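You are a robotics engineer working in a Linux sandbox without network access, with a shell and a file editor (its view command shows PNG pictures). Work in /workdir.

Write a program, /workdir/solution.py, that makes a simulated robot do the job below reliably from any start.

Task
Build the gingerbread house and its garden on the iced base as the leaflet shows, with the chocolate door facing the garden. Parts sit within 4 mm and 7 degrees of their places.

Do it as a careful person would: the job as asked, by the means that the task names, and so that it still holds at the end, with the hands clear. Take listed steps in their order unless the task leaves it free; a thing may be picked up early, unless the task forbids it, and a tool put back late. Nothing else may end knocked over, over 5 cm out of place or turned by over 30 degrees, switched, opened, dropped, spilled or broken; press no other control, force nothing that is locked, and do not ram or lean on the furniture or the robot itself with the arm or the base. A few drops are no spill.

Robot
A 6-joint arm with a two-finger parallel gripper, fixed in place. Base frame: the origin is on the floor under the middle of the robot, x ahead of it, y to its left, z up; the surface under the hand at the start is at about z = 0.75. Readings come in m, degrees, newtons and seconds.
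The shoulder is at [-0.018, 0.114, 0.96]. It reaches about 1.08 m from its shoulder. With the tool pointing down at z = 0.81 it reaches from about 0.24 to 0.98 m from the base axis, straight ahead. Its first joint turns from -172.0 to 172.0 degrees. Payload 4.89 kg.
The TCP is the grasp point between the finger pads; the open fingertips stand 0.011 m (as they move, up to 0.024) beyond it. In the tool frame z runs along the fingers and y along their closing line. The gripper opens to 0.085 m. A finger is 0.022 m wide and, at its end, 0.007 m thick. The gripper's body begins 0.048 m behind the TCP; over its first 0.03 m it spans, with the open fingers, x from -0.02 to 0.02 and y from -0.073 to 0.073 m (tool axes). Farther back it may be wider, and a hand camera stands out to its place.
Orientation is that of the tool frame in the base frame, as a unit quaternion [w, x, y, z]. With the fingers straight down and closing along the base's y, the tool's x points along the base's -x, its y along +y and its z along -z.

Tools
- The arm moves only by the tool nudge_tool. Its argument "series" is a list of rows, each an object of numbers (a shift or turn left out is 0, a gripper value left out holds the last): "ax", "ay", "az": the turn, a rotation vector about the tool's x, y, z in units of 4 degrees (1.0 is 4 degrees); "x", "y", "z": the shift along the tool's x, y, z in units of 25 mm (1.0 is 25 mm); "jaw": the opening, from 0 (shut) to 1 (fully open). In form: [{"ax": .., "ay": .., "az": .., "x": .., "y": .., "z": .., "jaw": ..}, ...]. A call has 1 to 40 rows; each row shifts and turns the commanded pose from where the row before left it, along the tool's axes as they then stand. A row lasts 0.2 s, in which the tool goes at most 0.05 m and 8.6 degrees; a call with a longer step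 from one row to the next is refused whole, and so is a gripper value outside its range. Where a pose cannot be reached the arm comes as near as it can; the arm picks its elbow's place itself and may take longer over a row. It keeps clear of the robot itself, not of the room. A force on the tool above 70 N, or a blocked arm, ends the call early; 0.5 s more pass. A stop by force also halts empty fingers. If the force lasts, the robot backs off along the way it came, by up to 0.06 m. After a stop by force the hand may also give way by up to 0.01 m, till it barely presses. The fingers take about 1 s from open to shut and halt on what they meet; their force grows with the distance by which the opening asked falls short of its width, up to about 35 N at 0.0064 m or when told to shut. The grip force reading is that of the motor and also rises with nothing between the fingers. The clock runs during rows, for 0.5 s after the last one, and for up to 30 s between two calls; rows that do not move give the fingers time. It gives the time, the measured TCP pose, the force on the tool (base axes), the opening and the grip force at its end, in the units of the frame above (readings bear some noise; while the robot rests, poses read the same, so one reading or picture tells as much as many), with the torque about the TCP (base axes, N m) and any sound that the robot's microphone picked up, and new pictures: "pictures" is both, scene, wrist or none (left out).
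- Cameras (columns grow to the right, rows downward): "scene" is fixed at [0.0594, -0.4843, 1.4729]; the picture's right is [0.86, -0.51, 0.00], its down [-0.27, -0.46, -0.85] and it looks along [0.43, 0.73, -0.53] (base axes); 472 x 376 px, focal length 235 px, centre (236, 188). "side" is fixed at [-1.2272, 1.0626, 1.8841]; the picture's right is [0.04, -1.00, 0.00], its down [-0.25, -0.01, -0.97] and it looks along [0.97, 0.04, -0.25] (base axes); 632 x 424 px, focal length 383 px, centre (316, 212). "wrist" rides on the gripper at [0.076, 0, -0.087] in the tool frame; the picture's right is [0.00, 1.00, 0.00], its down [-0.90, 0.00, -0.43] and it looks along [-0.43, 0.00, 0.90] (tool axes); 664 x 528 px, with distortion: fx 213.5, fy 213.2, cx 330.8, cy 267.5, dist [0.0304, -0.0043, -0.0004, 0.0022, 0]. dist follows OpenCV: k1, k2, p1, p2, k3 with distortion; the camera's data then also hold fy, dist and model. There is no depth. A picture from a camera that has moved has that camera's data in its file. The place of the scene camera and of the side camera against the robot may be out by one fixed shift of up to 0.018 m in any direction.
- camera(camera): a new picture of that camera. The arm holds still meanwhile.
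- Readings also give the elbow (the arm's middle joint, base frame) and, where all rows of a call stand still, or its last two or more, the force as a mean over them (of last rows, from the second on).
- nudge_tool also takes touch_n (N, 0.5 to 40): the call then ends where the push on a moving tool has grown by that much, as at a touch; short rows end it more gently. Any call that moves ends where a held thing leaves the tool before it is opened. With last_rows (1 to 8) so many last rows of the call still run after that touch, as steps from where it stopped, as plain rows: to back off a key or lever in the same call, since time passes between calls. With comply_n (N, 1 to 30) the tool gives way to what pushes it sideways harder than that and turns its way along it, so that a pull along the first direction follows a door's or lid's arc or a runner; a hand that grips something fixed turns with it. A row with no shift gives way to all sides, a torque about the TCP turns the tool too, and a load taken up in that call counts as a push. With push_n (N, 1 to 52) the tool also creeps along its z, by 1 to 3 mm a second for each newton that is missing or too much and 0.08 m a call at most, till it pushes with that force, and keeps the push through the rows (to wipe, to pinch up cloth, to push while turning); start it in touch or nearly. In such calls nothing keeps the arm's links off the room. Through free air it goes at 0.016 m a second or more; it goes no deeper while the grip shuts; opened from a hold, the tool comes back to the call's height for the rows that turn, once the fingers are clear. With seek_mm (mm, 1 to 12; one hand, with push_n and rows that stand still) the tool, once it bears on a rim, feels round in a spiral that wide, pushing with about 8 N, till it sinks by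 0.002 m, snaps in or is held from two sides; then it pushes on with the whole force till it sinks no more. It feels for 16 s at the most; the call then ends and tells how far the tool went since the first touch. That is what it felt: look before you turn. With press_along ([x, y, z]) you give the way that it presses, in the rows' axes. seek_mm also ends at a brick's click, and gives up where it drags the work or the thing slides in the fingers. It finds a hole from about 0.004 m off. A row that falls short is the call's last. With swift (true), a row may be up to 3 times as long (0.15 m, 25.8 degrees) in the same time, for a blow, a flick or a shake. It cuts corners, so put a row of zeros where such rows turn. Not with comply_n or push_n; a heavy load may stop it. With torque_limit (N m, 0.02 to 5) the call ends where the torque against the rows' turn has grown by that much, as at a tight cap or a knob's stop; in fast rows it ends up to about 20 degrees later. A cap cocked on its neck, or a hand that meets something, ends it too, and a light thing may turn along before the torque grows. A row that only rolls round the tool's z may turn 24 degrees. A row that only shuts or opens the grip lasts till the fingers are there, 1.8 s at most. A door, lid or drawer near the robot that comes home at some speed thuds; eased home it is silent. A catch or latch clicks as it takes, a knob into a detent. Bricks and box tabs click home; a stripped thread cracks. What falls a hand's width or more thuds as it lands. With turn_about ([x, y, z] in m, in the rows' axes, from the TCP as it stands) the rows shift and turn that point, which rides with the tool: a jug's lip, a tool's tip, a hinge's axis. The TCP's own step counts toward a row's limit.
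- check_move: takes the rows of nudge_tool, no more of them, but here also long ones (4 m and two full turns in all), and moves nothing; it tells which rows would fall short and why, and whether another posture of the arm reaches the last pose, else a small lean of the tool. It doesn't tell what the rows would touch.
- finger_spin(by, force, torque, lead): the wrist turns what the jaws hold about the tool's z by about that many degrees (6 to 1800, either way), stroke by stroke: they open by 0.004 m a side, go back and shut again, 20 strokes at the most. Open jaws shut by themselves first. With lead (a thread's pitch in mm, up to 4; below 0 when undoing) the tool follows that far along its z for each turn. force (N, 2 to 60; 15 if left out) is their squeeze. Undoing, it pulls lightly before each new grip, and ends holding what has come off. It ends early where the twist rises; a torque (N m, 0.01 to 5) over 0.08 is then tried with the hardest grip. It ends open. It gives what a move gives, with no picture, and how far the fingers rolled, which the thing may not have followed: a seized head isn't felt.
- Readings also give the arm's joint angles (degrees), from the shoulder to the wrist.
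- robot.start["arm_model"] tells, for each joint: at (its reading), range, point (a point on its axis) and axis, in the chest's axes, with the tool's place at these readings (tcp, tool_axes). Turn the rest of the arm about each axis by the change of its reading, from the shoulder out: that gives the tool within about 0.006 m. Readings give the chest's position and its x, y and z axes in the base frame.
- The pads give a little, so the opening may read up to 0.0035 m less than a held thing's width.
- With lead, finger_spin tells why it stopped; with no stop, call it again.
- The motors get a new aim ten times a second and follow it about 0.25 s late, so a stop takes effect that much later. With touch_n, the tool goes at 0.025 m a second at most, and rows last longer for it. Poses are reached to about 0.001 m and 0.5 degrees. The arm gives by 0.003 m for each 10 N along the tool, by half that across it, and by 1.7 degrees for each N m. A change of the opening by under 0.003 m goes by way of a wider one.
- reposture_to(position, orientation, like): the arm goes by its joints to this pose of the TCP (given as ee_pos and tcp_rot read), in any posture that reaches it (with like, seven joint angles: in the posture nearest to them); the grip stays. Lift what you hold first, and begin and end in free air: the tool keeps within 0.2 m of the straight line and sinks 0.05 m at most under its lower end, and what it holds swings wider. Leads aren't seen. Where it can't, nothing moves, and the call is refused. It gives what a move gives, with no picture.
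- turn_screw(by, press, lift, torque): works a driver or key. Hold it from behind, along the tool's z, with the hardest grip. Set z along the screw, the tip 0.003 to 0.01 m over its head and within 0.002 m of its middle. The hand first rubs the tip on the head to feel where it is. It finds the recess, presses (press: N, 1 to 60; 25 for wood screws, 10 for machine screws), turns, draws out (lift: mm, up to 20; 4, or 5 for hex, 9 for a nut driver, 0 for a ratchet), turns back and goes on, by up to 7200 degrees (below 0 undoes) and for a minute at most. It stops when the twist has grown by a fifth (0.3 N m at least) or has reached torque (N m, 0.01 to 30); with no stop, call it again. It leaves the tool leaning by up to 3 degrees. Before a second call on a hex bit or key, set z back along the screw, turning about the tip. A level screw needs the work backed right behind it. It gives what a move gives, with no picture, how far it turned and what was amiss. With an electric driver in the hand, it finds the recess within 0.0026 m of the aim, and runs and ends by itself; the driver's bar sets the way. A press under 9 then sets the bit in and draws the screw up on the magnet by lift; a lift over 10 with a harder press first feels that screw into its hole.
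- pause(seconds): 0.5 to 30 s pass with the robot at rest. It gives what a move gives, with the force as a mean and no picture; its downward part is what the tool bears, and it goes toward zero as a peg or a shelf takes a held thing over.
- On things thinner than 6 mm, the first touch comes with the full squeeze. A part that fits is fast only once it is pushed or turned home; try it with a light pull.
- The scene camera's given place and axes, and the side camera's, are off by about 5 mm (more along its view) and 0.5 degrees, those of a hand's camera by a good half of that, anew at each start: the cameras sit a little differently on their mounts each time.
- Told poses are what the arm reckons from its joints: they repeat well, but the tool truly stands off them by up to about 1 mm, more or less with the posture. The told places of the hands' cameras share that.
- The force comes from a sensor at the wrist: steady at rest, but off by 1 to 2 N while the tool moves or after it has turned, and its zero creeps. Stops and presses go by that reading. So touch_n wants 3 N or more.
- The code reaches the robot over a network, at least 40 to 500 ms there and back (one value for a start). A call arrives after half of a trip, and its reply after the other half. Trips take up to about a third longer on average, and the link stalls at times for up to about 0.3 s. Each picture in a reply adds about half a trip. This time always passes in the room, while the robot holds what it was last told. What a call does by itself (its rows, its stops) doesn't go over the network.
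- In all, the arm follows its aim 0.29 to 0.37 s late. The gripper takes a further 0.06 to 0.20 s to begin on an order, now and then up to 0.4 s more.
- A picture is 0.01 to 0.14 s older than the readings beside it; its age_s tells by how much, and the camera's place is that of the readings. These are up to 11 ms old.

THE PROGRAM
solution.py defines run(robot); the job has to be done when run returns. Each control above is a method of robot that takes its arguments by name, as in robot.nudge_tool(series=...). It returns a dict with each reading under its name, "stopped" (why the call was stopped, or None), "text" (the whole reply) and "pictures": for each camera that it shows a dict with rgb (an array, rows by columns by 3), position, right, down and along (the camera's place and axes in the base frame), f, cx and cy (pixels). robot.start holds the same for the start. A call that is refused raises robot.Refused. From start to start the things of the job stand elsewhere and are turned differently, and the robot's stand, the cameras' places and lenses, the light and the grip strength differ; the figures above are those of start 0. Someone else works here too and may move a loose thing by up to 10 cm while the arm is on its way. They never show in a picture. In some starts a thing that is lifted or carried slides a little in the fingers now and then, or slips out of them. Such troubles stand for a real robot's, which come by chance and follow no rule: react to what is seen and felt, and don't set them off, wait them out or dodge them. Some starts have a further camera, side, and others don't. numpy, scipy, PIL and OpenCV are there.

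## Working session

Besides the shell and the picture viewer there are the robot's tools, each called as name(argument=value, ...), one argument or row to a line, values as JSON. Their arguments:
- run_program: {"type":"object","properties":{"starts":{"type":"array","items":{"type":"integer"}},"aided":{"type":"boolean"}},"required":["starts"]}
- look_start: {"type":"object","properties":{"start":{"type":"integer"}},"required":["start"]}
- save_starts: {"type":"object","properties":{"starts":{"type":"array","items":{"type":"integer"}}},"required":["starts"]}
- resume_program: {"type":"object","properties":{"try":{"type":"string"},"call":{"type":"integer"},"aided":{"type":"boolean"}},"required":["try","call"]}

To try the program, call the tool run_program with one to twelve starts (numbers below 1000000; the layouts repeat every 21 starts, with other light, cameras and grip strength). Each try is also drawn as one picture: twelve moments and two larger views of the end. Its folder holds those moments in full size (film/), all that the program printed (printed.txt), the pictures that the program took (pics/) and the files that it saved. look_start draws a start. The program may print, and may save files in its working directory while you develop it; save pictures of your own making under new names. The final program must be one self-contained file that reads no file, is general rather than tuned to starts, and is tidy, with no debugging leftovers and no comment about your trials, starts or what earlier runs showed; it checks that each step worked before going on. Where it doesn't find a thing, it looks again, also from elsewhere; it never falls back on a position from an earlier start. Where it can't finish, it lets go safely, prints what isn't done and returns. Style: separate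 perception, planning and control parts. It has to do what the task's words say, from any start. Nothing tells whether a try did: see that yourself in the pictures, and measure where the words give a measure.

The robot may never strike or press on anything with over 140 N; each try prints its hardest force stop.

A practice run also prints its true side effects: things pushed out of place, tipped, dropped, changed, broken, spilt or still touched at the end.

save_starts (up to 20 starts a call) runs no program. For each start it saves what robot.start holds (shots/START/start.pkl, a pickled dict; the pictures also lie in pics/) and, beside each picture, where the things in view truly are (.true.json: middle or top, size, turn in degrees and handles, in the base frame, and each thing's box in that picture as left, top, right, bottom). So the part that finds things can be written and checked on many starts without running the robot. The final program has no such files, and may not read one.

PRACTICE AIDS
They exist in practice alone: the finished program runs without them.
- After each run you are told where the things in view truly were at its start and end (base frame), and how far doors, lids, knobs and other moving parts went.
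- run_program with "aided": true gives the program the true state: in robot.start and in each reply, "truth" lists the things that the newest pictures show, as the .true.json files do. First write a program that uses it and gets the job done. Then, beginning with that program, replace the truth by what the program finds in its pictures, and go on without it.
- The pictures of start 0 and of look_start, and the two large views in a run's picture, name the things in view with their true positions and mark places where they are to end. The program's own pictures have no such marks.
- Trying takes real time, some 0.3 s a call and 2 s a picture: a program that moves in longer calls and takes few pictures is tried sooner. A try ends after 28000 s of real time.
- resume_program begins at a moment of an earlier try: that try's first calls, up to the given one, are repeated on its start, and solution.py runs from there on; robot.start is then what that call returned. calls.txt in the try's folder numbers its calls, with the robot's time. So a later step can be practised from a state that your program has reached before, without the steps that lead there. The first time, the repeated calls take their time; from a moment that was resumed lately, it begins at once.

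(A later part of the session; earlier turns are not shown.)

```bash
cd /workdir && cat src/35_parts.py
```

```text
# ---------------------------------------------------------------------------------------- the parts

def likeness(colours, tint):
    """How well the colours match a tint, given as shares of red and green (0 to 1)."""
    shares = (colours[..., :2] + 1) / (colours.sum(-1, keepdims=True) + 3)
    grey = np.array([1 / 3, 1 / 3])
    way = np.subtract(tint, grey)
    depth = (shares - grey) @ way / (way @ way)
    aside = np.abs(cross2(shares - grey, way)) / (way @ way) / np.maximum(depth, 0.5)
    return np.clip((depth - 0.5) / 0.25, 0, 1) * np.clip((0.3 - aside) / 0.12, 0, 1)


def traces(shot, shape, pose, others, grazing=0.2):
    """The contour samples of a shape that show in the shot, in the shape's frame."""
    contours = shape.contours(apply(inv(pose), shot.eye), grazing)
    seen = shot.sees(apply(pose, contours[0] + 0.3 * MM * contours[2]), [(shape, pose), *others])
    return [column[seen] for column in contours]


def flanks(shot, samples, poses, reach):
    """For each pose, the colours just inside and just outside the contour samples."""
    points, along, out, _ = samples
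    placed = apply(poses, points)
    pixels, normals = shot.normals(placed, apply(poses, points + along) - placed)
    outward = shot.project(apply(poses, points + out * 0.1 * MM)) - pixels
    normals *= np.sign((outward * normals).sum(-1, keepdims=True)) * reach
    return shot.sample(pixels - normals), shot.sample(pixels + normals)


def contrast(a, b):
    return np.tanh(np.abs(a - b).sum(-1) / (0.15 * (a + b).sum(-1) + 15))


def refine(shots, shape, place, start, slack, others):
    """Fits the numbers v of the pose place(v) to nearby edges; also gives the share of the rim that they bear out."""
    def misfit(v):
        pose = place(v)
        return np.concatenate([((shot.project(apply(pose, points)) - found) * normals).sum(1)
                               for shot, points, found, normals, _ in matches])

    v = start
    for reach in (3, 2, 1.5):
        pose, matches, expected = place(v), [], 0
        for shot in shots:
            points, along, _, rim = traces(shot, shape, pose, others)
            if len(points) < 4:
                continue
            pixels, normals = shot.normals(apply(pose, points), along @ pose[:3, :3].T)
            found, strength = shot.find_edges(pixels, normals, reach)
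            good = strength > 2.5
            matches.append((shot, points[good], found[good], normals[good], rim[good]))
            expected += rim.sum()
        if expected < 4:
            return v, 0.0
        v = solve(misfit, v, slack, reach / 4)
    return v, ((np.abs(misfit(v)) < 0.8) & np.concatenate([match[4] for match in matches])).sum() / expected


def tinted(shot, kind, pose, others):
    """The share of the part's visible rim that has the kind's tint."""
    samples = traces(shot, kind.shape, pose, others)
    if samples[3].sum() < 4:
        return 0.0
    return likeness(flanks(shot, samples, pose[None], 2.5)[0][0, samples[3]], kind.tint).mean()


def fit(shots, kind, guess, slack, others=(), pivot=None):
    """The pose of a part near a guess and how well the shots bear it out (0 to 1).

    `slack` is how far the pose may be off, as six numbers in the axes of `pivot` (the part's own if left out)."""
    pivot = guess if pivot is None else pivot
    slack, rest = np.array(slack, float), inv(pivot) @ guess
    place = lambda v: pivot @ step(v) @ rest
    random = np.random.default_rng(0)
    elite = np.zeros((1, 6))
    for scatter, reach in ((1.0, 3.0), (0.4, 2.0), (0.15, 1.5), (0.06, 1.0)):
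        tries = np.vstack([elite, random.choice(elite, 1200) + random.normal(0, scatter, (1200, 6)) * slack])
        merit = -0.5 * ((tries / slack) ** 2).sum(1)
        for shot in shots:
            samples = traces(shot, kind.shape, place(elite[0]), others)
            if len(samples[0]):
                inner, outer = flanks(shot, samples, pivot @ steps(tries) @ rest, reach)
                colouring = likeness(inner, kind.tint) - 0.5 * likeness(outer, kind.tint)
                merit += (contrast(inner, outer) + 0.5 * samples[3] * colouring).sum(1)
        elite = tries[np.argsort(-merit)[:30]]
    v, support = refine(shots, kind.shape, place, elite[0], slack, others)
    return place(v), support * min(1.0, max(tinted(shot, kind, place(v), others) for shot in shots) / 0.3)


def level_at(kind, pose):
    return shift(*(pose @ kind.shape.middle)[:3, 3])


def confirm(shot, kind, pose, others):
    """The pose of a resting part that is expected at `pose`, and how well the shot bears it out."""
    if stands(pose):
        pose, support = fit([shot], kind, pose, kind.stray, others)
    else:
        pose, support = fit([shot], kind, pose, (2, 2, 0.6, 0.6, 0.6, 2), others, level_at(kind, pose))
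    return settled(kind, pose), support


def door_strength(shot, pose, others):
    """How much less red than its surroundings a gable's -y face is where a door would be (0 to 1)."""
    def redness(xs):
        points = apply(pose, grid(xs, [-6], np.arange(12, 31, 3)) * MM)
        points = points[shot.sees(points, others)]
        if len(points) < 9:
            return np.nan
        colours = shot.sample(shot.project(points))
        return np.median((colours[:, 0] - colours[:, 2]) / (colours.sum(1) + 10))

    flanking = redness([-32, -29, -26, -23, 23, 26, 29, 32])
    return np.nan_to_num(1 - redness(np.arange(-8, 9, 2)) / flanking) if flanking > 0.15 else 0.0


# --------------------------------------------------------------------------------- parts gone astray

def find_balls(shot):
    """Rough middles of the cake pops' balls in the shot, from their sizes in it."""
    pink = (likeness(cv2.GaussianBlur(shot.rgb, (0, 0), 1), POP.tint) > 0.4).astype(np.uint8)
    pink = cv2.morphologyEx(pink, cv2.MORPH_OPEN, np.ones((5, 5), np.uint8))
    middles = []
    for blob in cv2.findContours(pink, cv2.RETR_EXTERNAL, cv2.CHAIN_APPROX_NONE)[0]:
        rays = shot.rays(blob[:, 0])
        facing = swing([0, 0, 1], rays.mean(0))
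        flat = (apply(inv(facing), rays)[:, :2] * 1000).astype(np.float32)
        middle, radius = cv2.minEnclosingCircle(flat)
        if cv2.contourArea(flat) > 0.45 * np.pi * radius ** 2:
            ray = apply(facing, unit(np.array([*middle, 1000])))
            middles.append(shot.eye + ray * BALL_RADIUS / (radius / 1000 + 0.3 / shot.focal[0]))
    return [middle for middle in middles if -0.05 < middle[2] < 0.07]


def aim_stick(shots, middle, allowed):
    """The pose of a pop with its ball at `middle`, with the allowed stick direction that the shots show best."""
    directions = unit(Ball(2).skin(0.045 * MM))
    directions = directions[allowed(directions)]
    lengths = np.r_[np.linspace(16, 48, 14), 53, 55, 57] * MM
    axis = middle + directions[:, None] * lengths[:, None]
    merit = np.zeros(len(directions))
    for shot in shots:
        across = unit(np.cross(directions[:, None], axis - shot.eye)) * 4.5 * MM
        pixels = shot.project(axis)
        hidden = shot.sample(pixels, shot.mask([(BALL.shape, shift(*middle))], 0), cv2.INTER_NEAREST)
        core, left, right = (shot.sample(shot.project(axis + side * across)) for side in (0, -1, 1))
        white = np.clip(1.5 - np.abs(core / (core.mean(-1, keepdims=True) + 1) - [1.02, 1, 0.97]).sum(-1) * 6, 0, 1)
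        ridge = np.minimum(contrast(core, left), contrast(core, right)) * white * (hidden == 0)
        merit += ridge @ np.where(lengths < STICK, 1, -1)
    return shift(*middle) @ swing([0, 0, -1], directions[merit.argmax()])


def locate_pop(shots, middle, others):
    """The pose of a resting pop whose ball is near `middle`, and how well the shots bear it out."""
    sight = shift(*middle) @ swing([0, 0, 1], unit(middle - shots[0].eye))
    pose, support = fit(shots, BALL, shift(*middle), (3, 3, 10, 0.01, 0.01, 0.01), others, sight)
    middle = pose[:3, 3]
    if middle[2] > 25 * MM or middle[2] < TABLE:
        return pose, support * (settled(POP, pose)[2, 2] > 0.9) * (TABLE < middle[2] < 45 * MM)
    allowed = lambda ways: (middle[2] + STICK * ways[:, 2] > TABLE) & (ways[:, 2] < 0.35)
    return fit(shots, POP, aim_stick(shots, middle, allowed), (1, 1, 1, 3, 3, 0.01), others)


def evidence(shot, kind, others):
    """For each pixel: 1 where it has the kind's tint and no known thing explains it, -1 where it lacks it, else 0."""
    blurred = cv2.GaussianBlur(shot.rgb, (0, 0), 1)
    tint = (likeness(blurred, kind.tint) > 0.5).astype(np.uint8)
    unknown = shot.mask([thing for thing in others if thing[0] not in (BASE, FIXTURES)], 2)
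    if kind is FENCE:        # it has the colour of the table
        places = shot.ground(grid(*map(np.arange, tint.shape))[:, ::-1], BOARD)
        unknown |= (np.abs(places[:, :2] - [0, -0.02]) > [0.376, 0.166]).any(1).reshape(tint.shape)
    gaps = cv2.getStructuringElement(cv2.MORPH_ELLIPSE, (19, 19) if kind is CANDY else (5, 5))
    tint = binary_fill_holes(cv2.morphologyEx(tint * (1 - unknown), cv2.MORPH_CLOSE, gaps))
    return np.where(tint, 1, unknown - 1.0).astype(np.float32)


def spot_part(shot, kind, others):
    """Rough places where the shot may show a part of this kind that is not among the others."""
    if kind is POP:
        known = [pose[:3, 3] for shape, pose in others if shape is POP.shape]
        return [middle for middle in find_balls(shot) if all(np.linalg.norm(middle - ball) > 0.02 for ball in known)]
    blobs = cv2.morphologyEx((evidence(shot, kind, others) > 0).astype(np.uint8), cv2.MORPH_OPEN, np.ones((3, 3), np.uint8))
    _, _, stats, middles = cv2.connectedComponentsWithStats(blobs)
    order = [i + 1 for i in np.argsort(-stats[1:, cv2.CC_STAT_AREA])[:2] if stats[i + 1, cv2.CC_STAT_AREA] > 120]
    places = [shot.ground(middles[i], 0)[0] for i in order]
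    return [place for place in places if (np.abs(place[:2]) < [0.45, 0.27]).all()]


def silhouette_poses(shots, kind, middle, others):
    """Distinct poses near `middle` in which the part best covers the evidence of the shots."""
    random, centred = np.random.default_rng(0), inv(kind.shape.middle)
    points, areas = np.vstack([solid.patches(kind.shape.size / 9) for solid in kind.shape.solids]).swapaxes(0, 1)
    maps = [evidence(shot, kind, others) for shot in shots]

    def merits(poses, blur):
        placed = apply(poses @ centred, points).astype(np.float32)
        normals, total = apply(poses @ centred, points + areas) - placed, 0
        for shot, signs in zip(shots, maps):
            sight = shot.eye - placed
            spans = np.maximum((sight * normals).sum(-1), 0) / (sight ** 2).sum(-1) ** 1.5
            total += (spans * shot.sample(shot.project(placed), cv2.GaussianBlur(signs, (0, 0), blur))).sum(1)
        sunk = np.maximum(BOARD - 3 * MM - placed[..., 2].min(1), 0)
        return total - np.abs(total) * sunk / 0.05

    starts = steps(np.c_[random.normal(0, 18, (3000, 3)) + [0, 0, 10], np.zeros((3000, 3))])
    starts[:, :3, :3] = Rotation.random(len(starts), random_state=0).as_matrix()
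    stances = [*kind.stances, turn(x=180)]
    for pose in starts[::2]:
        pose[:3, :3] = (turn(z=random.uniform(0, 360)) @ stances[random.integers(len(stances))])[:3, :3]
    starts = shift(*middle) @ starts
    elite = starts[np.argsort(-merits(starts, 5))[:96]]
    for count, scatter in zip((96, 96, 48, 48, 24, 24, 24, 12, 12, 12), np.geomspace(10, 1.2, 10)):
        moves = random.normal(0, scatter, (count, 30, 6)) * [0.6, 0.6, 0.6, 1, 1, 1] * (np.arange(30) > 0)[:, None]
        tries = np.repeat(elite[:count], 30, 0) @ steps(moves.reshape(-1, 6))
        merit = merits(tries, 0.5 + scatter / 3).reshape(count, 30)
        elite = tries[np.arange(count) * 30 + merit.argmax(1)][np.argsort(-merit.max(1))]
    twins = [np.eye(4), turn(z=180)]
    distinct = []
    for pose in [*elite[:1], elite[0] @ turn(x=180), elite[0] @ turn(y=180), *elite[1:]]:
        if all(apart(pose @ twin, other)[1] > 15 for other in distinct for twin in twins):
            distinct.append(pose)
    return [pose @ centred for pose in distinct[:4]]


def locate_part(shots, kind, middle, others):
    """The pose of a part that lies anyhow near `middle`, and how well the shots bear it out."""
    if kind is POP:
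        pose, support = locate_pop(shots, middle, others)
    else:
        pose, support = max((fit(shots, kind, guess, (2.5, 2.5, 5, 4, 4, 3), others, level_at(kind, guess))
                             for guess in silhouette_poses(shots, kind, middle, others)), key=lambda found: found[1])
    return settled(kind, pose), support


# ---------------------------------------------------------------------------------- the part in hand

def trace_held(shot, kind, held):
    """The held part's edges as they show now.  Of a plate seen edge-on only those across it count; of a pop, the ball."""
    pose, shape = shot.tool @ held, BALL.shape if kind is POP else kind.shape
    points, along, out, rim = traces(shot, shape, pose, [(FIXTURES, np.eye(4))], 0.04)
    placed = apply(pose, points)
    found, strength = shot.find_edges(*shot.normals(placed, along @ pose[:3, :3].T), 6 if kind is ROOF else 2.5)
    edge_on = kind in PLATES and abs(held[1, 1]) > 0.9
    keep = (strength > 1.5) & ((np.abs(along[:, 1]) > 0.9) | (not edge_on))
    points = shot.eye + shot.rays(found) * np.linalg.norm(placed - shot.eye, axis=1, keepdims=True)
    return Tracing([column[keep] for column in (apply(inv(pose), points), along, out, rim)])


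def follow_held(shot, kind, tracing, held, others):
    """The pose of the held part in the tool frame, and how well the shot bears it out (0 to 1)."""
    seen = replace(kind, shape=tracing)
    pads = shot.tool @ shift(z=12 * MM)
    kept, slid = (fit([shot], seen, shot.tool @ held, scale * np.array(kind.slide), others, pads) for scale in (0.05, 1))
    moved = np.linalg.norm(apply(slid[0], kind.feet) - apply(shot.tool @ held, kind.feet), axis=1).max()
    note("   follow", round(kept[1], 2), six(inv(pads) @ slid[0] @ inv(held) @ shift(z=12*MM)), round(slid[1], 2), moved * 1000)
    if kept[1] < 0.7 * slid[1] and moved > 1.2 * MM:
        return inv(shot.tool) @ slid[0], slid[1]
    return held, max(kept[1], slid[1])
```

```bash
cd /workdir && cat src/40_planning.py src/50_control.py
```

```text
# ======================================================================================== planning

class Trouble(Exception):
    """A step did not work."""


class Slipped(Trouble):
    """The carried part has left the fingers."""


class Hopeless(Exception):
    """A part is past saving."""


class Kinematics:
    """The arm's joints, from the model in the first reading.  Poses are in the robot's frame."""

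    def __init__(self, start):
        model = start["arm_model"]
        real = np.any(model["axis"], axis=1)
        self.points = np.add(model["point"], start["chest position"])[real]
        self.axes, self.rest, self.limits = (np.array(model[key])[real] for key in ("axis", "at", "range"))
        self.tool = reading_pose(start)

    def forward(self, angles):
        """The tool's pose, and each joint's point and axis."""
        T, joints = np.eye(4), []
        for point, axis, change in zip(self.points, self.axes, angles - self.rest):
            joints.append((apply(T, point), T[:3, :3] @ axis))
            T = T @ shift(*point) @ turn(*axis * change) @ shift(*-point)
        return T @ self.tool, *np.swapaxes(joints, 0, 1)

    def inverse(self, pose, reserve=0.0):
        """The joint angles for a pose, or None if they do not keep `reserve` away from their limits."""
        angles = self.rest.copy()
        for _ in range(40):
            tool, points, axes = self.forward(angles)
            error = np.r_[pose[:3, 3] - tool[:3, 3], np.radians(rotvec(pose @ inv(tool)))]
            if np.linalg.norm(error) < 1e-6:
                angles[-1] = wrap(angles[-1])
                return angles if (np.abs(angles - self.limits.mean(1)) < np.ptp(self.limits, 1) / 2 - reserve).all() else None
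            jacobian = np.c_[np.cross(axes, tool[:3, 3] - points), axes].T
            change = np.degrees(np.linalg.lstsq(jacobian, error, rcond=1e-3)[0])
            angles += change / max(1.0, np.abs(change).max() / 25)
            angles[2] = max(angles[2], 1.0)      # the elbow stays bent the same way
        return None

    def glide(self, start, end, stride, swivel):
        """Poses on the way to `end`: the TCP goes straight, and the tool turns as the joints would turn it."""
        distance, angle = apart(start, end)
        if distance < stride and angle < swivel:
            return [end]
        a, b = self.inverse(start, -5), self.inverse(end, -5)
        if a is None or b is None:
            raise Trouble("the arm does not reach there")
        turned = lambda count: [self.forward(angles)[0] for angles in np.linspace(a, b, count + 1)]
        rate = 8 * max(apart(p, q)[1] for p, q in pairwise(turned(8)))
        poses = turned(int(max(distance / stride, rate / swivel)) + 1)
        for pose, point in zip(poses, np.linspace(start[:3, 3], end[:3, 3], len(poses))):
            pose[:3, 3] = point
        return poses[1:-1] + [end]


def raised(pose, height):
    return shift(z=max(0.0, height - pose[2, 3])) @ pose


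@dataclass
class Plan:
    """How to take a part up, and where to set it down if it cannot go straight to its place."""
    grip: Grip
    opening: float
    cost: float
    rest: np.ndarray = None


class Planner:
    """Chooses grips, seats and routes that keep the hand clear of the things, given as (shape, pose), the base first."""

    RISKS = {12: 0, 7: 0, 4: 4, 2: 11, 1: 16}    # the cost of each margin, in millimetres
    DETOUR = 12                                  # the cost of setting a part down on the way
    CORNER, SIZE = np.array([-700, -600]), np.array([1400, 1200])    # of the height maps, whose cells are millimetres
    BENDS = grid((0, -0.12, 0.12), (0, -0.12, -0.24, 0.12), [0])

    def __init__(self, kinematics, kit, things):
        self.kinematics, self.kit = kinematics, kit
        (_, base), *things = things
        self.floor, heights = (np.full(self.SIZE, level, np.float32) for level in (TABLE, -1.0))
        levels = [(oblong(0, -20, 760, 340), np.eye(4), BOARD), (oblong(0, 0, 240, 250), base, 0.0)]
        levels += [(outline, base, -12 * MM) for outline in BASE_SLOTS] + [(outline, base, 0.8 * MM) for outline in BASE_PATH]
        for outline, pose, level in levels:
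            corners = self.cells(apply(pose, np.insert(outline, 2, 0, axis=1) * MM))
            cv2.fillConvexPoly(self.floor, np.array(corners[::-1], np.int32).T.copy(), level)
        for shape, pose in [*things, (LEAFLET, np.eye(4))]:
            points = apply(pose, shape.skin)
            np.maximum.at(heights, self.cells(points), points[:, 2])
        widen = lambda relief, by: cv2.dilate(relief, cv2.getStructuringElement(cv2.MORPH_ELLIPSE, (2 * by + 1,) * 2))
        self.reliefs = {margin: np.maximum(widen(self.floor, margin) + 0.8 * MM, widen(heights, margin) + margin * MM / 2)
                        for margin in self.RISKS}

    def cells(self, points):
        return tuple(np.moveaxis(np.clip(np.round(points[..., :2] / MM).astype(int) - self.CORNER, 0, self.SIZE - 1), -1, 0))

    def overlap(self, points, margin):
        """How far the points would have to rise to be clear by the margin."""
        return (self.reliefs[margin][self.cells(points)] - points[..., 2]).max(-1)

    def body(self, tool, opening, reserve):
        """Points on the hand and the wrist; None if the pose is not in reach with this reserve (1 is ample, 0 none)."""
        angles = self.kinematics.inverse(self.kit @ tool, 7 * reserve)
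        if angles is None:
            return None
        joints = self.kinematics.forward(angles)[1]
        wrist = [*apply(inv(self.kit), joints[3:5]), apply(tool, [0, 0, -WRIST_LENGTH])]
        points = np.vstack([apply(tool, gripper(opening).skin), apply(tool, CAMERA_BODY.skin),
                            *(joint + WRIST_JOINT for joint in wrist)])
        off_own_body = np.linalg.norm((joints[3] - joints[0])[:2]) > 0.162 + 0.018 * reserve
        return points if off_own_body and points[:, 0].max() < ROOM_WALL - 0.014 * reserve else None

    def room(self, tool, opening):
        """The margin in millimetres that the hand has there and on its way in and out; -1 if that is out of reach."""
        if tool[2, 2] > -0.52:
            return -1
        if self.overlap(apply(tool, gripper(opening).skin), 1) > 0:
            return 0
        margin = max(self.RISKS)
        for distance, reserve in ((0, 1), (0.05, 0.7)):
            points = self.body(withdrawn(tool, distance), opening, reserve)
            if points is None:
                return -1
            margin = next((less for less in self.RISKS if less <= margin and self.overlap(points, less) <= 0), 0)
        return margin

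    def viewpoint(self, view):
        """The view, raised or drawn toward the middle of the work till the arm can take it."""
        inward = unit(np.array([0, -0.04, view[2, 3]]) - view[:3, 3])
        for pull, rise in sorted(grid(np.arange(12), np.arange(5)), key=sum):
            if self.room(shift(*inward * 0.02 * pull + [0, 0, 0.025 * rise]) @ view, 0.04) >= 7:
                return shift(*inward * 0.02 * pull + [0, 0, 0.025 * rise]) @ view
        raise Trouble("there is no room to look")

    def route(self, start, end, opening, load=None):
        """Waypoints that lead over everything.  A load, given as points in the tool frame, is kept low, so it is
        rather taken round things than over them."""
        stride, swivel = (20 * MM, 6.5) if load is None else (14 * MM, 5)
        line = inv(self.kit) @ np.array([self.kit @ start, *self.kinematics.glide(self.kit @ start, self.kit @ end, stride, swivel)])
        share = np.linspace(0, 1, len(line))[:, None]
        scale = min(1.0, apart(start, end)[0] / 0.25)
        ways = [steps(np.c_[3 * share * (1 - share) * ((1 - share) * a + share * b) * scale / MM, 0 * share * a]) @ line
                for a, b in product(self.BENDS, self.BENDS)]
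        run = lambda way: np.r_[0, np.linalg.norm(np.diff(way[:, :2, 3], axis=0), axis=1).cumsum()]

        def cost(way):
            if load is None:
                return run(way)[-1]
            points = apply(way, load[::7])
            heights = points[..., 2].min(1) + self.overlap(points, 12) - BOARD
            off_board = np.maximum(-0.15 - points[..., 1].mean(1), 0)
            return np.diff(run(way)) @ (1 + (heights + 3 * off_board)[1:] / 0.03)

        for way in sorted(ways, key=cost)[:60]:
            needs = []
            for tool in way:
                points = self.body(tool, opening, 0)
                if points is None:
                    break
                points = points if load is None else np.vstack([points, apply(tool, load)])
                needs.append(tool[2, 3] + self.overlap(points, 12) + 10 * MM)
            else:
                if load is None:
                    way[:, 2, 3] = np.maximum(way[:, 2, 3], max(needs))
                    return [*way[:-1:2], way[-1], end]
                needs[0], needs[-1] = max(needs[0], start[2, 3]), max(needs[-1], end[2, 3])
                way[:, 2, 3] = (maximum_filter1d(needs, 3) - 1.5 * np.abs(run(way)[:, None] - run(way))).max(1)
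                return [*way, end]
        raise Trouble("there is no way there")

    def options(self, part, pose, grips):
        """The plans for taking a part at this pose with these grips, the best first."""
        plans = []
        for grip in grips:
            tool = pose @ grip.tool
            cost = grip.cost + abs(wrap(heading_of(tool) - 80)) / 90 + 6 * part.failed.count(grip)
            for play, tightness in ((12, 0), (7, 2.5), (5, 5)):
                opening = grip.pinch.opening(play)
                margin = self.room(tool, opening)
                if margin > 0:
                    plans.append(Plan(grip, opening, cost + tightness + self.RISKS[margin]))
                if margin < 0 or margin >= 7:
                    break
        return sorted(plans, key=lambda plan: plan.cost)

    def resting_places(self, kind, pose):
        """Free level places for a part in each of its stances, the most open and the nearest first."""
        spots = grid(np.arange(-0.33, 0.34, 0.03), np.arange(-0.165, 0.11, 0.025), [0])
        around = np.insert(ring(0, 0, 0.1, 8) + ring(0, 0, 0.2, 12), 2, 0, axis=1)
        crowding = np.maximum(self.reliefs[12][self.cells(spots[:, None] + around)] - BOARD, 0).mean(1)
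        spots = spots[np.argsort(crowding + 0.04 * np.linalg.norm(spots - pose[:3, 3], axis=1))]
        places = []
        for stance in kind.stances:
            lying = any(stance is flat for flat in FLAT)
            for yaw in range(0, 360, 45):
                turned = turn(z=yaw) @ stance @ inv(kind.shape.middle)
                turned = shift(z=-apply(turned, kind.shape.skin)[:, 2].min()) @ turned
                points = spots[:, None] + apply(turned, kind.shape.skin[::3])
                under = self.floor[self.cells(points)]
                levels = under.max(1)
                even = (levels[:, None] - under < (1.0 if lying else 0.3) * MM).mean(1) >= (0.8 if lying else 1)
                free = even & (levels >= BOARD - MM) & (self.overlap(points, 7) < levels + 2 * MM)
                places += [(rank, shift(*spots[i, :2], levels[i]) @ turned) for rank, i in enumerate(np.flatnonzero(free)[:12:2])]
        return [place for _, place in sorted(places, key=lambda entry: entry[0])]

    def detour(self, part, pose):
        """The first move on the shortest way from an awkward pose to one from which the part can go to its place."""
        grips, places = part.kind.grips, self.resting_places(part.kind, pose)
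        fits = lru_cache(None)(lambda i, grip: self.room(places[i] @ grip.tool, grip.pinch.opening(12)) >= 4)
        options, onward = self.options(part, pose, grips), [grip for grip in grips if grip.final and grip.cost < 2]
        for _ in range(3):
            useful = [i for i in range(len(places)) if any(fits(i, grip) for grip in onward)]
            for plan, i in product(options, useful):
                if fits(i, plan.grip):
                    return replace(plan, cost=plan.cost + self.DETOUR, rest=places[i])
            onward = [grip for grip in grips if grip.cost < 2 and any(fits(i, grip) for i in useful)]
        return None

    def take(self, part):
        """The best plan for taking a part up.  A plate goes to its place only from standing square."""
        square = part.kind not in PLATES or stands(part.pose)
        plans = self.options(part, part.pose, [grip for grip in part.kind.grips if grip.final and square])[:1]
        if not plans or plans[0].cost > self.DETOUR + 2:
            plans += filter(None, [self.detour(part, part.pose)])
        if not plans:
            raise Hopeless("there is no room to grip it")
        return min(plans, key=lambda plan: plan.cost)

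    def seat(self, seats, held, opening):
        """The seat that leaves the hand most room and lets the camera see the base."""
        def merit(seat):
            tool = seat @ inv(held)
            room = self.room(tool, opening)
            view = np.cos(np.radians(heading_of(tool) - bearing([0, 0.06, 0] - seat[:3, 3])))
            return -np.inf if room < 0 else room + 3 * view

        best = max(seats, key=merit)
        if merit(best) == -np.inf:
            raise Trouble("its place is out of reach")
        return best


# ========================================================================================= control

class Arm:
    """Moves the tool through poses in the kit frame and keeps the newest readings."""

    def __init__(self, robot):
        self.robot, self.reply, self.rig = robot, robot.start, Rig()
        self.kinematics = Kinematics(robot.start)
        self.commanded = reading_pose(robot.start)
        self.lost = False                # whether a held thing was reported to have left the fingers

    @property
    def pose(self):
        return inv(self.rig.kit) @ reading_pose(self.reply)

    @property
    def opening(self):
        return self.reply["width"]

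    def shot(self):
        if "wrist" not in (self.reply.get("pictures") or {}):
            self.reply = {**self.reply, **self.robot.camera(camera="wrist")}
        return Shot(self.reply, self.rig)

    def nudge(self, rows, **options):
        self.reply = self.robot.nudge_tool(series=rows, **options)
        self.lost |= "left the tool" in (self.reply["stopped"] or "")
        if self.reply["stopped"]:
            self.commanded = reading_pose(self.reply)
        return not self.reply["stopped"]

    def move(self, *poses, stride=0.04, swivel=7.0, opening=None, look=False, **options):
        """Goes through the poses, at most `stride` and `swivel` to a row; tells whether nothing stopped it."""
        path = [self.commanded]
        for pose in poses:
            path += self.kinematics.glide(path[-1], self.rig.kit @ pose, stride, swivel)
        steps = [inv(a) @ b for a, b in pairwise(path + path[-1:] * 2)]
        rows = [dict(zip(("x", "y", "z", "ax", "ay", "az"), map(float, np.r_[d[:3, 3] / 0.025, rotvec(d) / 4])))
                for d in steps]
        if opening is not None:
            rows[0]["jaw"] = float(opening / FULL_OPENING)
        for first in range(0, len(rows), 40):
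            if look and first + 40 >= len(rows):
                options["pictures"] = "wrist"
            if not self.nudge(rows[first:first + 40], **options):
                return False
        reached = reading_pose(self.reply)
        if apart(path[0], path[-1])[0] > 10 * MM:
            path[-1] = path[-1] @ turn(*rotvec(inv(path[-1]) @ reached) / 3)
        self.commanded = shift(*reached[:3, 3] - path[-1][:3, 3]) @ path[-1]
        return apart(path[-1], reached)[0] < 6 * MM

    def align(self, pose, points, way):
        """Comes to the pose along `way` again and again, till the points (tool frame) stand a hair from their aims.

        The arm moves in steps of about a millimetre, so each coming ends a little differently."""
        aim = pose
        for count in range(14):
            self.move(shift(*-2 * MM * way) @ aim, aim)
            errors = apply(self.pose, points) - apply(pose, points)
            if np.linalg.norm(np.cross(errors, way), axis=1).max() < (0.33 + 0.025 * count) * MM:
                break
            aim = shift(*self.pose[:3, 3] - pose[:3, 3] - errors.mean(0)) @ pose
        note("   align", count, errors.mean(0) * 1000, np.linalg.norm(np.cross(errors, way), axis=1).max() * 1000)

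    def advance(self, offset, **options):
        """Shifts the tool from where it is."""
        return self.move(shift(*offset) @ inv(self.rig.kit) @ self.commanded, **options)

    def grip(self, *openings):
        self.nudge([{"jaw": float(opening / FULL_OPENING)} for opening in openings])

    def holds(self, pinch, force):
        """Whether the fingers are on the part with this force; a close call is settled by more readings."""
        readings = [self.reply["gripper_force"]]
        while abs(np.mean(readings) - force) < 0.5 and len(readings) < 4:
            readings.append(self.robot.pause(seconds=0.5)["gripper_force"])
        return self.opening < 1.03 * pinch.width * MM and np.mean(readings) >= force

    def squeeze(self, pinch):
        """Closes on a part till it is held well; tells whether it is.

        The fingers end up to a millimetre off what is asked.  Asking for less could crush a frail part, so
        they open a little and close again instead."""
        for count in range(20):
            asked = max(pinch.tightest, pinch.loosest - 0.4 * count)
            self.grip(*[pinch.opening(5 + count * 2.3 % 3)] * (count > 0), asked * MM)
            if "crash" in self.reply["text"]:
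                raise Hopeless("it broke")
            if self.opening < (pinch.width - 2.5) * MM and self.reply["gripper_force"] < pinch.firm / 2:
                break
            if self.holds(pinch, pinch.firm * min(1, 1.4 - count / 20)):
                self.lost = False
                return True
        return False
```

```bash
cd /workdir && cat src/60_job.py src/90_debug.py
```

```text
# ============================================================================================= job

NUDGES = [(0, 0), (0.6, 0), (-0.6, 0), (0, 0.5), (0, -0.5), (1.2, 0), (-1.2, 0)]     # along and across, in millimetres
SWEEP = [(0.2, -0.11), (0.17, 0.08), (0.02, -0.15), (-0.22, -0.11), (-0.22, 0.08), (0.32, -0.13), (0, 0.1), (-0.36, -0.05)]


@dataclass
class Hold:
    """The part in the hand.  Its `pose` stays the one that it was taken from."""
    part: Part
    grip: Grip
    held: np.ndarray     # its pose in the tool frame
    tracing: Tracing
    slid: bool = False


class Job:
    def __init__(self, robot):
        self.arm, self.parts = Arm(robot), leaflet()
        self.base, self.hold, self.door_found = np.eye(4), None, False

    def things(self, *but):
        but = [*but, self.hold and self.hold.part]
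        return [(BASE, self.base), (FIXTURES, np.eye(4)),
                *[(part.kind.shape, part.pose) for part in self.parts if not part.missing and part not in but]]

    def planner(self, *but):
        return Planner(self.arm.kinematics, self.arm.rig.kit, self.things(*but))

    def travel(self, goal, opening=None, look=True):
        """Goes past everything to the goal, and takes a picture there."""
        arm, hold = self.arm, self.hold
        load = hold and apply(hold.held, hold.part.kind.shape.skin)
        for _ in range(3):
            route = self.planner().route(arm.pose, goal, round(max(arm.opening, opening or 0), 3), load)
            if arm.move(*route, stride=0.025 if hold else 0.045, opening=opening, look=look):
                return arm.shot() if look else None
            if not (hold and arm.lost):
                break
            self.feel()
        raise Trouble("the arm was stopped on its way")

    def look(self, view):
        return self.travel(self.planner().viewpoint(view), 0.04)

    # ------------------------------------------------------------------------------------- finding

    def find_base(self):
        """Finds the iced base and calibrates the camera on it."""
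        arm = self.arm
        sweep = [hand(*apply(turn(z=way), [reach, 0, BASE_HEIGHT + 0.3]), way, 15)
                 for reach in (0.48, 0.38) for way in (25, -15, 60)]
        for view in [None, *sweep]:
            if view is not None:
                arm.move(inv(arm.rig.kit) @ view, look=True)
            base, score = spot_base(arm.shot())
            note("spot", score)
            if score < 0.65:
                continue
            arm.rig.kit = arm.rig.kit @ base
            arm.move(raised(hand(0, 0.02, 0, 90, -15), arm.pose[2, 3]), hand(0, 0.02, 0.2, 90, -15), look=True)
            base, score = spot_base(arm.shot())
            note("spot", score)
            if score < 0.75:
                continue
            arm.rig.kit = arm.rig.kit @ base
            shots = []
            for close in (hand(0.05, -0.01, 0.11, 0, -10), hand(0, 0.04, 0.08, 90, -20), hand(0, -0.02, 0.12, 90, 20),
                          hand(-0.05, -0.01, 0.11, 180, -10)):
                arm.move(close, look=True)
                shots.append(arm.shot())
            rig, share = calibrate(shots, arm.rig)
            note("calibrate", six(rig.kit), six(inv(CAMERA_MOUNT) @ rig.mount), rig.gain, share)
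            if share > 0.7:
                arm.rig = rig
                return
            arm.move(hand(0, 0, 0.3, 90))
        raise Hopeless("the iced base was not found")

    def search(self, part):
        """Looks for a missing part: first where it was last, then all over the board."""
        kind, rejected = part.kind, []
        height = max(0.09, kind.shape.size + 0.01)
        for x, y in [part.pose[:2, 3], *SWEEP] * 2:
            wide = self.look(hand(x, y + 0.02, max(height, 0.14), 90))
            for middle in spot_part(wide, kind, self.things()):
                if sum(np.linalg.norm(middle - place) < 0.02 for place in rejected) >= 2:
                    continue
                views = [(-0.05, 0.04, -10), (0.05, 0.04, -10), (0, -0.05, 5)][:2 + (kind is not POP or bool(rejected))]
                shots = [self.look(hand(middle[0] + dx, middle[1] + dy, height, 90, lean)) for dx, dy, lean in views]
                pose, support = locate_part([wide, *shots], kind, middle, self.things())
                note("search", kind.name, middle * 1000, six(pose), support)
                if support > 0.5:
                    part.pose, part.missing = pose, False
                    self.door_found &= kind is not GABLE
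                    return
                rejected.append(middle)
        raise Hopeless("it was not found")

    def find_door(self, front):
        """Makes `front`, the gable for the garden's side, the one with the door, and its -y face the door's."""
        gables = [part for part in self.parts if part.kind is GABLE and not part.missing and stands(part.pose)]
        for back in (0.0, 0.03):
            for half, gable in product((180, 0), gables):
                pose = gable.pose @ turn(z=half)
                along = min((0, 180), key=lambda way: abs(wrap(bearing(pose[:3, 0]) + way - 90)))
                view = pose @ shift(y=-0.07) @ turn(z=along) @ hand(-0.035 - back, 0, 0.135, 0, 35)
                strength = door_strength(self.look(view), pose, self.things(gable))
                note("door", strength)
                if strength > 0.5:
                    gable.pose, front.pose = front.pose, pose
                    self.door_found = True
                    return
        raise Hopeless("its door was not found")

    # ------------------------------------------------------------------------------------ one part

    def approach(self, part):
        """Hovers over the part till it is seen right under the hand; gives the plan for taking it."""
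        kind = part.kind
        for _ in range(4):
            plan = self.planner(part).take(part)
            shot = self.travel(withdrawn(part.pose @ plan.grip.tool, 0.045), plan.opening)
            pose, support = confirm(shot, kind, part.pose, self.things(part))
            note("fit", kind.name, six(pose), six(inv(part.pose) @ pose), support, "grip", kind.grips.index(plan.grip), plan.opening, plan.cost, None if plan.rest is None else six(plan.rest))
            if support < 0.55:
                break
            (distance, angle), part.pose = apart(pose, part.pose), pose
            if distance < 4 * MM and angle < 6:
                return plan
        part.missing = True
        raise Trouble("it is not where it was")

    def pick(self, part, plan):
        arm, kind, grasp = self.arm, part.kind, part.pose @ plan.grip.tool
        arm.move(withdrawn(grasp, 38 * MM))
        arm.move(grasp, stride=0.005, touch_n=4)
        if apart(arm.pose, grasp)[0] > 3 * MM or not arm.squeeze(plan.grip.pinch):
            part.failed.append(plan.grip)
            arm.grip(plan.opening)
            arm.move(withdrawn(grasp, 0.045), stride=0.012)
            raise Trouble("the fingers did not get hold of it")
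        shot = arm.shot()
        off = inv(shot.tool) @ grasp
        held = step([off[0, 3] / MM, 0, off[2, 3] / MM, 0, rotvec(off)[1], 0]) @ inv(plan.grip.tool)
        self.hold = Hold(part, plan.grip, held, trace_held(shot, kind, held))
        up = part.pose[:3, 2] if part.pose[2, 2] > 0.7 else np.array([0, 0, 1])
        arm.move(shift(*up * 15 * MM) @ grasp, stride=0.005, look=True)
        self.feel()

    def feel(self):
        """Checks that the carried part is still in the fingers, and follows it where it has slid."""
        arm, hold, kind = self.arm, self.hold, self.hold.part.kind
        held, support = follow_held(arm.shot(), kind, hold.tracing, hold.held, self.things())
        if arm.lost and (kind is not POP or support < 0.35):
            raise Slipped("it slipped out of the fingers")
        arm.lost = False
        if support < 0.35:
            hold.slid = True
            raise Trouble("it is not seen in the fingers as it was")
        hold.held, hold.slid = held, hold.slid or held is not hold.held

    def place(self, part):
        """Sets the carried part into its place, feeling about for it if it does not go in at once."""
        arm, hold, kind = self.arm, self.hold, part.kind
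        seats = [self.base @ seat for seat in part.seats]
        seat = inv(self.base) @ self.planner().seat(seats, hold.held, hold.grip.pinch.opening(7))
        above = lambda height: self.base @ seat @ shift(z=(kind.lead_in + height) * MM) @ inv(hold.held)
        self.travel(shift(z=10 * MM) @ above(5), look=False)
        while part.tries < 2 * len(NUDGES):
            arm.move(above(5), stride=0.01, look=True)
            self.feel()
            if hold.slid and kind in PLATES:
                raise Trouble("it slid in the fingers")
            shot = arm.shot()
            base, count = register(shot, self.base, things=[*self.things()[1:], (kind.shape, shot.tool @ hold.held)])
            note("   register", six(base), count)
            way = -(base @ seat)[:3, 2]
            aim = base @ seat @ shift(*np.array([*NUDGES[part.tries % len(NUDGES)], kind.lead_in + 2.5]) * MM)
            part.tries += 1
            arm.align(aim @ inv(hold.held), apply(hold.held, kind.feet), way)
            arm.advance(way * (kind.lead_in + 2.2) * MM, stride=0.0015 if kind.lead_in < 20 else 0.003, touch_n=5, look=True)
            self.feel()
            errors = apply(inv(base @ seat) @ arm.pose @ hold.held, kind.feet) - kind.feet
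            note("   seated", six(inv(base @ seat) @ arm.pose @ hold.held), errors.ravel() * 1000)
            if errors[:, 2].max() < 2.5 * MM and np.abs(errors).max() < 3 * MM:
                return self.let_go(base @ seat)
        raise Hopeless("it does not go into its place")

    def let_go(self, pose):
        """Opens the fingers on the carried part, which is at this pose, and leaves it."""
        hold, self.hold = self.hold, None
        hold.part.pose = pose
        self.arm.grip(hold.grip.pinch.opening(7))
        self.arm.move(withdrawn(self.arm.pose, 0.045), stride=0.012, look=True)

    def set_down(self, pose):
        """Lowers the carried part gently till it rests at this pose, and lets go."""
        arm, hold, down = self.arm, self.hold, np.array([0, 0, -1])
        self.travel(shift(z=0.02) @ pose @ inv(hold.held))
        self.feel()
        for across in (0, 0.6, -0.6):
            aim = pose @ shift(y=across * MM) @ inv(hold.held)
            arm.align(shift(z=0.015) @ aim, apply(hold.held, hold.part.kind.feet), down)
            arm.advance(0.015 * down, stride=0.002, touch_n=3)
            if arm.pose[2, 3] - aim[2, 3] < 3 * MM:
                break
        self.let_go(pose)

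    def free_hand(self):
        """Puts the carried part back where it was taken from.  If it has gone, it is to be searched for."""
        arm, hold = self.arm, self.hold
        try:
            if not arm.lost:
                arm.advance([0, 0, 0.02], stride=0.005)
                return self.set_down(hold.part.pose)
        except Trouble as trouble:
            note("trouble again:", trouble)
            if not arm.lost:
                arm.advance([0, 0, max(BOARD - apply(arm.pose @ hold.held, hold.part.kind.shape.skin)[:, 2].min(), -0.2)],
                            stride=0.004, touch_n=3)
        hold.part.missing = True
        self.let_go(arm.pose @ hold.held)
        arm.move(raised(arm.pose, 0.15))

    def inspect(self, part, shot):
        """Whether the shot shows the part in its place; if not, it counts as missing."""
        kind = part.kind
        for scale in (1, 3):
            slack = scale * np.array([0.7, 0.7, 0.7, *[0.01 if kind is POP else 0.7] * 3])
            pose, support = fit([shot], BALL if kind is POP else kind, part.pose, slack, self.things(part))
            distance, angle = apart(pose @ kind.shape.middle, part.pose @ kind.shape.middle)
            note("   inspect", six(inv(part.pose) @ pose), distance * 1000, support)
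            if support > 0.6:
                return distance < (5 if kind is POP else 3.5) * MM and angle < 6
        return False

    def install(self, part):
        """Gets one part into its place, from wherever it is or comes to be."""
        for _ in range(14):
            try:
                if part.missing:
                    self.search(part)
                if len(part.seats) == 1 and not self.door_found and stands(part.pose):
                    self.find_door(part)
                plan = self.approach(part)
                self.pick(part, plan)
                if plan.rest is not None:
                    self.set_down(plan.rest)
                    continue
                self.place(part)
                part.seated = self.inspect(part, self.arm.shot())
                if part.seated:
                    return
                part.missing = True
            except Trouble as trouble:
                note("trouble:", trouble)
                if self.hold:
                    self.free_hand()
        raise Hopeless("it would not go into its place")

    def build(self):
        self.find_base()
        for part in self.parts:
            if part.missing:
                self.search(part)
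        for part in self.parts:
            note("=====", part.kind.name)
            self.install(part)
        self.look(hand(0, -0.1, 0.17, 90, 10))


def run(robot):
    job = Job(robot)
    try:
        job.build()
    except (Trouble, Hopeless) as trouble:
        note("TROUBLE", trouble)
        print("Not done:", trouble)


# ---- debug wrapper
import pickle as _pk, time as _tm, traceback as _tb, sys as _sys
np.set_printoptions(precision=2, suppress=True, floatmode='fixed', sign=' ', linewidth=200)
_LOG = open("log.txt", "w")
def note(*a):
    print(*[round(float(x), 3) if isinstance(x, float) else x for x in a], file=_LOG, flush=True)
def six(T): return np.r_[T[:3, 3] * 1000, rotvec(T)]
class _Spy:
    def __init__(s, robot):
        s._r = robot; s.start = robot.start; s.Refused = robot.Refused; s.calls = []; s.n = 0; s.job = None
    def __getattr__(s, name):
        f = getattr(s._r, name)
        def g(**k):
            o = f(**k); s.n += 1
            if 'ee_pos' not in o: o = {**s.job.arm.reply, **o}
            d = {a: b for a, b in o.items() if a != 'pictures'}
            d['pictures'] = {c: {a: b for a, b in p.items() if a != 'rgb'} for c, p in (o.get('pictures') or {}).items()}
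            for c, p in d['pictures'].items(): p['sum'] = int(np.asarray(o['pictures'][c]['rgb'], np.int64).sum())
            d['call'] = name; d['args'] = k; d['n'] = s.n
            j = s.job; rig = j.arm.rig
            d['kit'] = rig.kit; d['mount'] = rig.mount; d['gain'] = rig.gain
            d['parts'] = [None if p.missing else p.pose for p in j.parts]; d['held'] = j.hold and j.hold.held; d['carried'] = j.parts.index(j.hold.part) if j.hold else None
            T = inv(rig.kit) @ reading_pose(o); where = f"{T[:3,3]*1000} h{heading_of(T):.0f} l{angle_between(T[:3,2],[0,0,-1]):.0f}"
            s.calls.append(d)
            extra = [l[:110] for l in o['text'].split('\n') if l.split(':')[0] not in ('time','ee_pos','tcp_rot','wrist_force','wrist_torque','width','gripper_force','joint angles','elbow','chest position','chest axes','pictures','mean force') and not l.startswith(('joints allow','truth'))]
            if name != 'check_move':
                note(f"  #{s.n} t{o.get('time')} {name[:1]}{len(k.get('series',[])) or ''} {where} F{o.get('wrist_force')} w{o.get('width')} g{o.get('gripper_force')}", 'PIC' if d['pictures'] else '', *[f'{a}={b}' for a, b in k.items() if a not in ('series','pictures','camera')], *extra)
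            return o
        return g
_run = run
_init = Job.__init__
def _init2(self, robot):
    robot.job = self; _init(self, robot)
Job.__init__ = _init2
def run(robot):
    spy = _Spy(robot); t = _tm.time()
    try: _run(spy)
    except Exception:
        note(_tb.format_exc()); raise
    finally:
        _pk.dump(spy.calls, open('calls.pkl', 'wb')); note('real time', _tm.time() - t, 'cpu', _tm.process_time(), _sys.version)
```

```bash
cd /workdir && cat dev/lib.py && cat dev/exp_drop.py dev/drop.sh dev/build.sh dev/sum.sh && ls runs | tail -5 && ls runs/024* | head -30
```

```text
import glob,pickle,json,os,sys,time
for _f in sorted(glob.glob('/workdir/src/[0-9]*.py')):
    if not _f.endswith('debug.py'): exec(compile(open(_f).read(),_f,'exec'))
np.set_printoptions(precision=2,suppress=True,floatmode='fixed',sign=' ',linewidth=180)
def six(T): return np.r_[T[:3,3]*1000,rotvec(T)]
def note(*a): print(*a)
def rundir(k,s='*'): return k if isinstance(k,str) else sorted(glob.glob('/workdir/runs/%03d_start%s'%(k,s)))[0]
class Run:
    def __init__(s,k,start='*'):
        s.dir=rundir(k,start); s.calls={c['n']:c for c in pickle.load(open(s.dir+'/calls.pkl','rb'))}
        s.files=sorted(glob.glob(s.dir+'/pics/*_wrist.png')); s.pics=[n for n,c in s.calls.items() if 'wrist' in c['pictures']]
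        s.map=dict(zip(s.pics[::-1],s.files[::-1]))
        s.rig=Rig(s.last['kit'],s.last['mount'],s.last.get('gain',np.ones(3)*1.1))
    def reply(s,n):
        c=dict(s.calls[n]); rgb=cv2.imread(s.map[n])[:,:,::-1]
        assert int(rgb.astype(np.int64).sum())==c['pictures']['wrist']['sum']
        c['pictures']={'wrist':dict(c['pictures']['wrist'],rgb=rgb)}; return c
    @property
    def last(s): return s.calls[max(s.calls)]
    @property
    def kit(s): return s.rig.kit
    def shot(s,n): return Shot(s.reply(n),s.rig)
def bgr(shot,gain=1.25): return np.ascontiguousarray(np.clip(shot.rgb[:,:,::-1]*gain,0,255).astype(np.uint8))
def sheet(ims,cols=3,out='/tmp/a.png',scale=1,labels=None):
    ims=[cv2.resize(i,None,fx=scale,fy=scale,interpolation=cv2.INTER_CUBIC if scale>=1 else cv2.INTER_AREA) for i in ims]
    h=max(i.shape[0] for i in ims); w=max(i.shape[1] for i in ims); W=np.zeros((-(-len(ims)//cols)*h,cols*w,3),np.uint8)
    for k,i in enumerate(ims):
        if labels: cv2.putText(i,str(labels[k]),(4,16),0,0.55,(0,255,255),2)
        W[k//cols*h:k//cols*h+i.shape[0],k%cols*w:k%cols*w+i.shape[1]]=i
    cv2.imwrite(out,W)
def show(r,ns,cols=4,scale=0.75,box=(0,0,664,440),out='/tmp/a.png'):
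    r=r if isinstance(r,Run) else Run(r); sheet([bgr(r.shot(n))[box[1]:box[3],box[0]:box[2]] for n in ns],cols,out,scale,ns)
def overlay(shot,things,box=None,scale=3,others=(),gain=1.4):
    box=box or (0,0,664,528); im=cv2.resize(bgr(shot,gain)[box[1]:box[3],box[0]:box[2]],None,fx=scale,fy=scale,interpolation=cv2.INTER_CUBIC)
    for shape,at in things:
        P,_,N,rim=shape.contours(apply(inv(at),shot.eye)); seen=shot.sees(apply(at,P+N*0.0003),list(things)+list(others))
        if seen.any():
            for u,k in zip((shot.project(apply(at,P[seen]))-box[:2]+0.5)*scale-0.5,rim[seen]): cv2.circle(im,tuple(np.round(u).astype(int)),1,(255,255,0) if k else (0,255,255),-1)
    return im
def rect(shot,at,xr,zr,res=0.00017,gain=1.6,y=0):
    import cam0
    class C:
        pic={'rgb':np.clip(shot.rgb,0,255).astype(np.uint8)}; proj=staticmethod(shot.project)
    return cam0.ortho(C,apply(at,[0,y,0]),at[:3,0],at[:3,2],xr,zr,res,gain)
def start_shot(k):
    d=pickle.load(open(f'/workdir/shots/{k}/start.pkl','rb')); return Shot(d,Rig())
def truth(r,n):
    out=[]
    for t in r.calls[n].get('truth',[]):
        out.append((t['name'],np.round(apply(inv(r.kit),t['centre'])*1000,1),round(wrap(t['yaw']+45)),t['tilt']))
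    return out
NAMES=['wall','wall','gable','gable','roof','roof','candy','tree','tree','pop','pop','fence','fence']
MID={'wall':36.5,'gable':50.5,'roof':14,'candy':0,'tree':41,'pop':-19,'fence':22.5}
def true_held(r,n):
    """truth of carried part: centre in tool frame minus believed, tilt"""
    c=r.calls[n]; i=c['carried']
    if i is None or not c.get('truth'): return None
    tool=inv(r.kit)@reading_pose(c); mid=apply(tool@c['held'],[0,0,MID[NAMES[i]]*MM])
    ts=[(np.linalg.norm(apply(inv(r.kit),t['centre'])-mid),t) for t in c['truth'] if NAMES[i] in t['name'] and 'leaflet' not in t['name']]
    if not ts: return None
    t=min(ts,key=lambda x:x[0])[1]
    return (apply(inv(tool),apply(inv(r.kit),t['centre']))-apply(inv(tool),mid))*1000,t['tilt'],round(wrap(t['yaw']+45))
def listing(k,st,a=0,b=9999,W=150,calls=True):
    r=Run(k,st); n=0
    for l in open(r.dir+'/log.txt'):
        l=l.rstrip()
        if l.startswith('  #'):
            n=int(l.split()[0][1:])
            if not a<=n<=b: continue
            th=true_held(r,n) if n in r.pics else None
            if calls or th is not None: print(l[:W].replace('  ',' ').replace('  ',' '),'' if th is None else 'TRUE %s tilt %s yaw %s'%(np.round(th[0],1),th[1],th[2]))
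        elif a<=n<=b: print(l[:W].replace('  ',' '))
def span(k,st,name):
    r=Run(k,st); n=0; out=[]; cur=None
    for l in open(r.dir+'/log.txt'):
        if l.startswith('  #'): n=int(l.split()[0][1:])
        if l.startswith('====='):
            if cur: out.append((cur,n)); cur=None
            if name in l: cur=n+1
    if cur: out.append((cur,n))
    return out
def jumps(k,st,tol=1.5):
    """truth entries that appear at a new place while not carried"""
    r=Run(k,st); known=[]
    for n,c in r.calls.items():
        if not c.get('truth') or not c['pictures']: continue
        tool=(inv(r.kit)@reading_pose(c))[:3,3]*1000
        for name,p,yaw,tilt in truth(r,n):
            if any(a==name and np.linalg.norm(p-q)<tol for a,q in known): continue
            new=sum(a==name for a,q in known)>=(2 if any(w in name for w in('wall','roof','tree','pop','fence')) else 1)
            if c['carried'] is not None and NAMES[c['carried']] in name and np.linalg.norm(p-tool)<70: continue
            known.append((name,p))
            if new or 'pop' in name: print(f'  #{n} t{c["time"]}',name,p,yaw,tilt)
KINDS=[p.kind for p in leaflet()]
def things_at(r,n,shot=None):
    c=r.calls[n]; out=[(KINDS[i].shape,p) for i,p in enumerate(c['parts']) if p is not None and i!=c['carried']]
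    if c['carried'] is not None and shot is not None: out.append((KINDS[c['carried']].shape,shot.tool@c['held']))
    return out
def before(k,st,word):
    """call numbers of the pictures that precede log lines with this word"""
    r=Run(k,st); n=0; out=[]
    for l in open(r.dir+'/log.txt'):
        if l.startswith('  #'):
            if 'PIC' in l: n=int(l.split()[0][1:])
        elif word in l: out.append(n)
    return out
def kin_of(r):
    """Kinematics from the layout's saved start (same arm for all)"""
    d=pickle.load(open('/workdir/shots/0/start.pkl','rb')); return Kinematics(d)

_ONLY, _DROP = __ONLY__, __DROP__
def run(robot):
    job = Job(robot); arm = job.arm
    rng = np.random.default_rng(int(np.asarray(robot.start['pictures']['wrist']['rgb'], np.int64).sum()))
    todo = set(_DROP); travel = job.travel
    def faulty(goal, opening=None, look=True):
        hold = job.hold
        if hold and job.parts.index(hold.part) in todo:
            todo.discard(job.parts.index(hold.part))
            route = job.planner().route(arm.pose, goal, round(arm.opening, 3), apply(hold.held, hold.part.kind.shape.skin))
            k = int(rng.integers(2, len(route) - 2)); nudge = arm.nudge
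            def opened(rows, **o):
                if len(rows) > 3: rows[max(0, len(rows) - 6)]['jaw'] = (hold.grip.pinch.width + 3.2) * MM / FULL_OPENING
                return nudge(rows, **o)
            if k > 5: arm.move(*route[:k - 3], stride=0.025)
            arm.nudge = opened; arm.move(*route[max(k - 3, 0) * (k > 5):k + 1], stride=0.025); arm.nudge = nudge
            note("DROPPED at", k, "of", len(route)); arm.lost = True; raise Slipped("dropped")
        return travel(goal, opening, look)
    job.travel = faulty
    job.find_base()
    for part in job.parts:
        if part.missing: job.search(part)
    for i in _ONLY:
        part = job.parts[i]; note("=====", part.kind.name)
        try: job.install(part)
        except (Trouble, Hopeless) as e:
            note("FAILED", e); print("failed", i, e)
            if job.hold: job.free_hand()
            if i < 6: break
    job.look(hand(0, -0.1, 0.17, 90, 10))
#!/bin/bash
sed "s/__ONLY__/$1/; s/__DROP__/$2/" /workdir/dev/exp_drop.py > /tmp/exp.py; /workdir/dev/build.sh exp /tmp/exp.py
#!/bin/bash
# build.sh            debug build;  build.sh final;  build.sh exp FILE (FILE redefines run)
cd /workdir/src
if [ "$1" = final ]; then cat [1-8]*.py | grep -v '^ *note(' > ../solution.py
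elif [ "$1" = exp ]; then cat [1-8]*.py $2 9*.py > ../solution.py
else cat [1-9]*.py > ../solution.py; fi
python3 -m py_compile ../solution.py
#!/bin/bash
# summary of logs: sum.sh RUN [START]
for d in /workdir/runs/$(printf %03d $1)_start${2:-*}; do echo "## $d"; grep -v '^  #' $d/log.txt | cut -c1-${W:-150}; done
023_start102
023_start103
024_start100
024_start103
024_start104
runs/024_start100:
calls.pkl
calls.txt
film
film.png
log.txt
pics
printed.txt
solution.py

runs/024_start103:
calls.pkl
calls.txt
film
film.png
log.txt
pics
printed.txt
solution.py

runs/024_start104:
calls.pkl
calls.txt
film
film.png
log.txt
pics
printed.txt
solution.py
```

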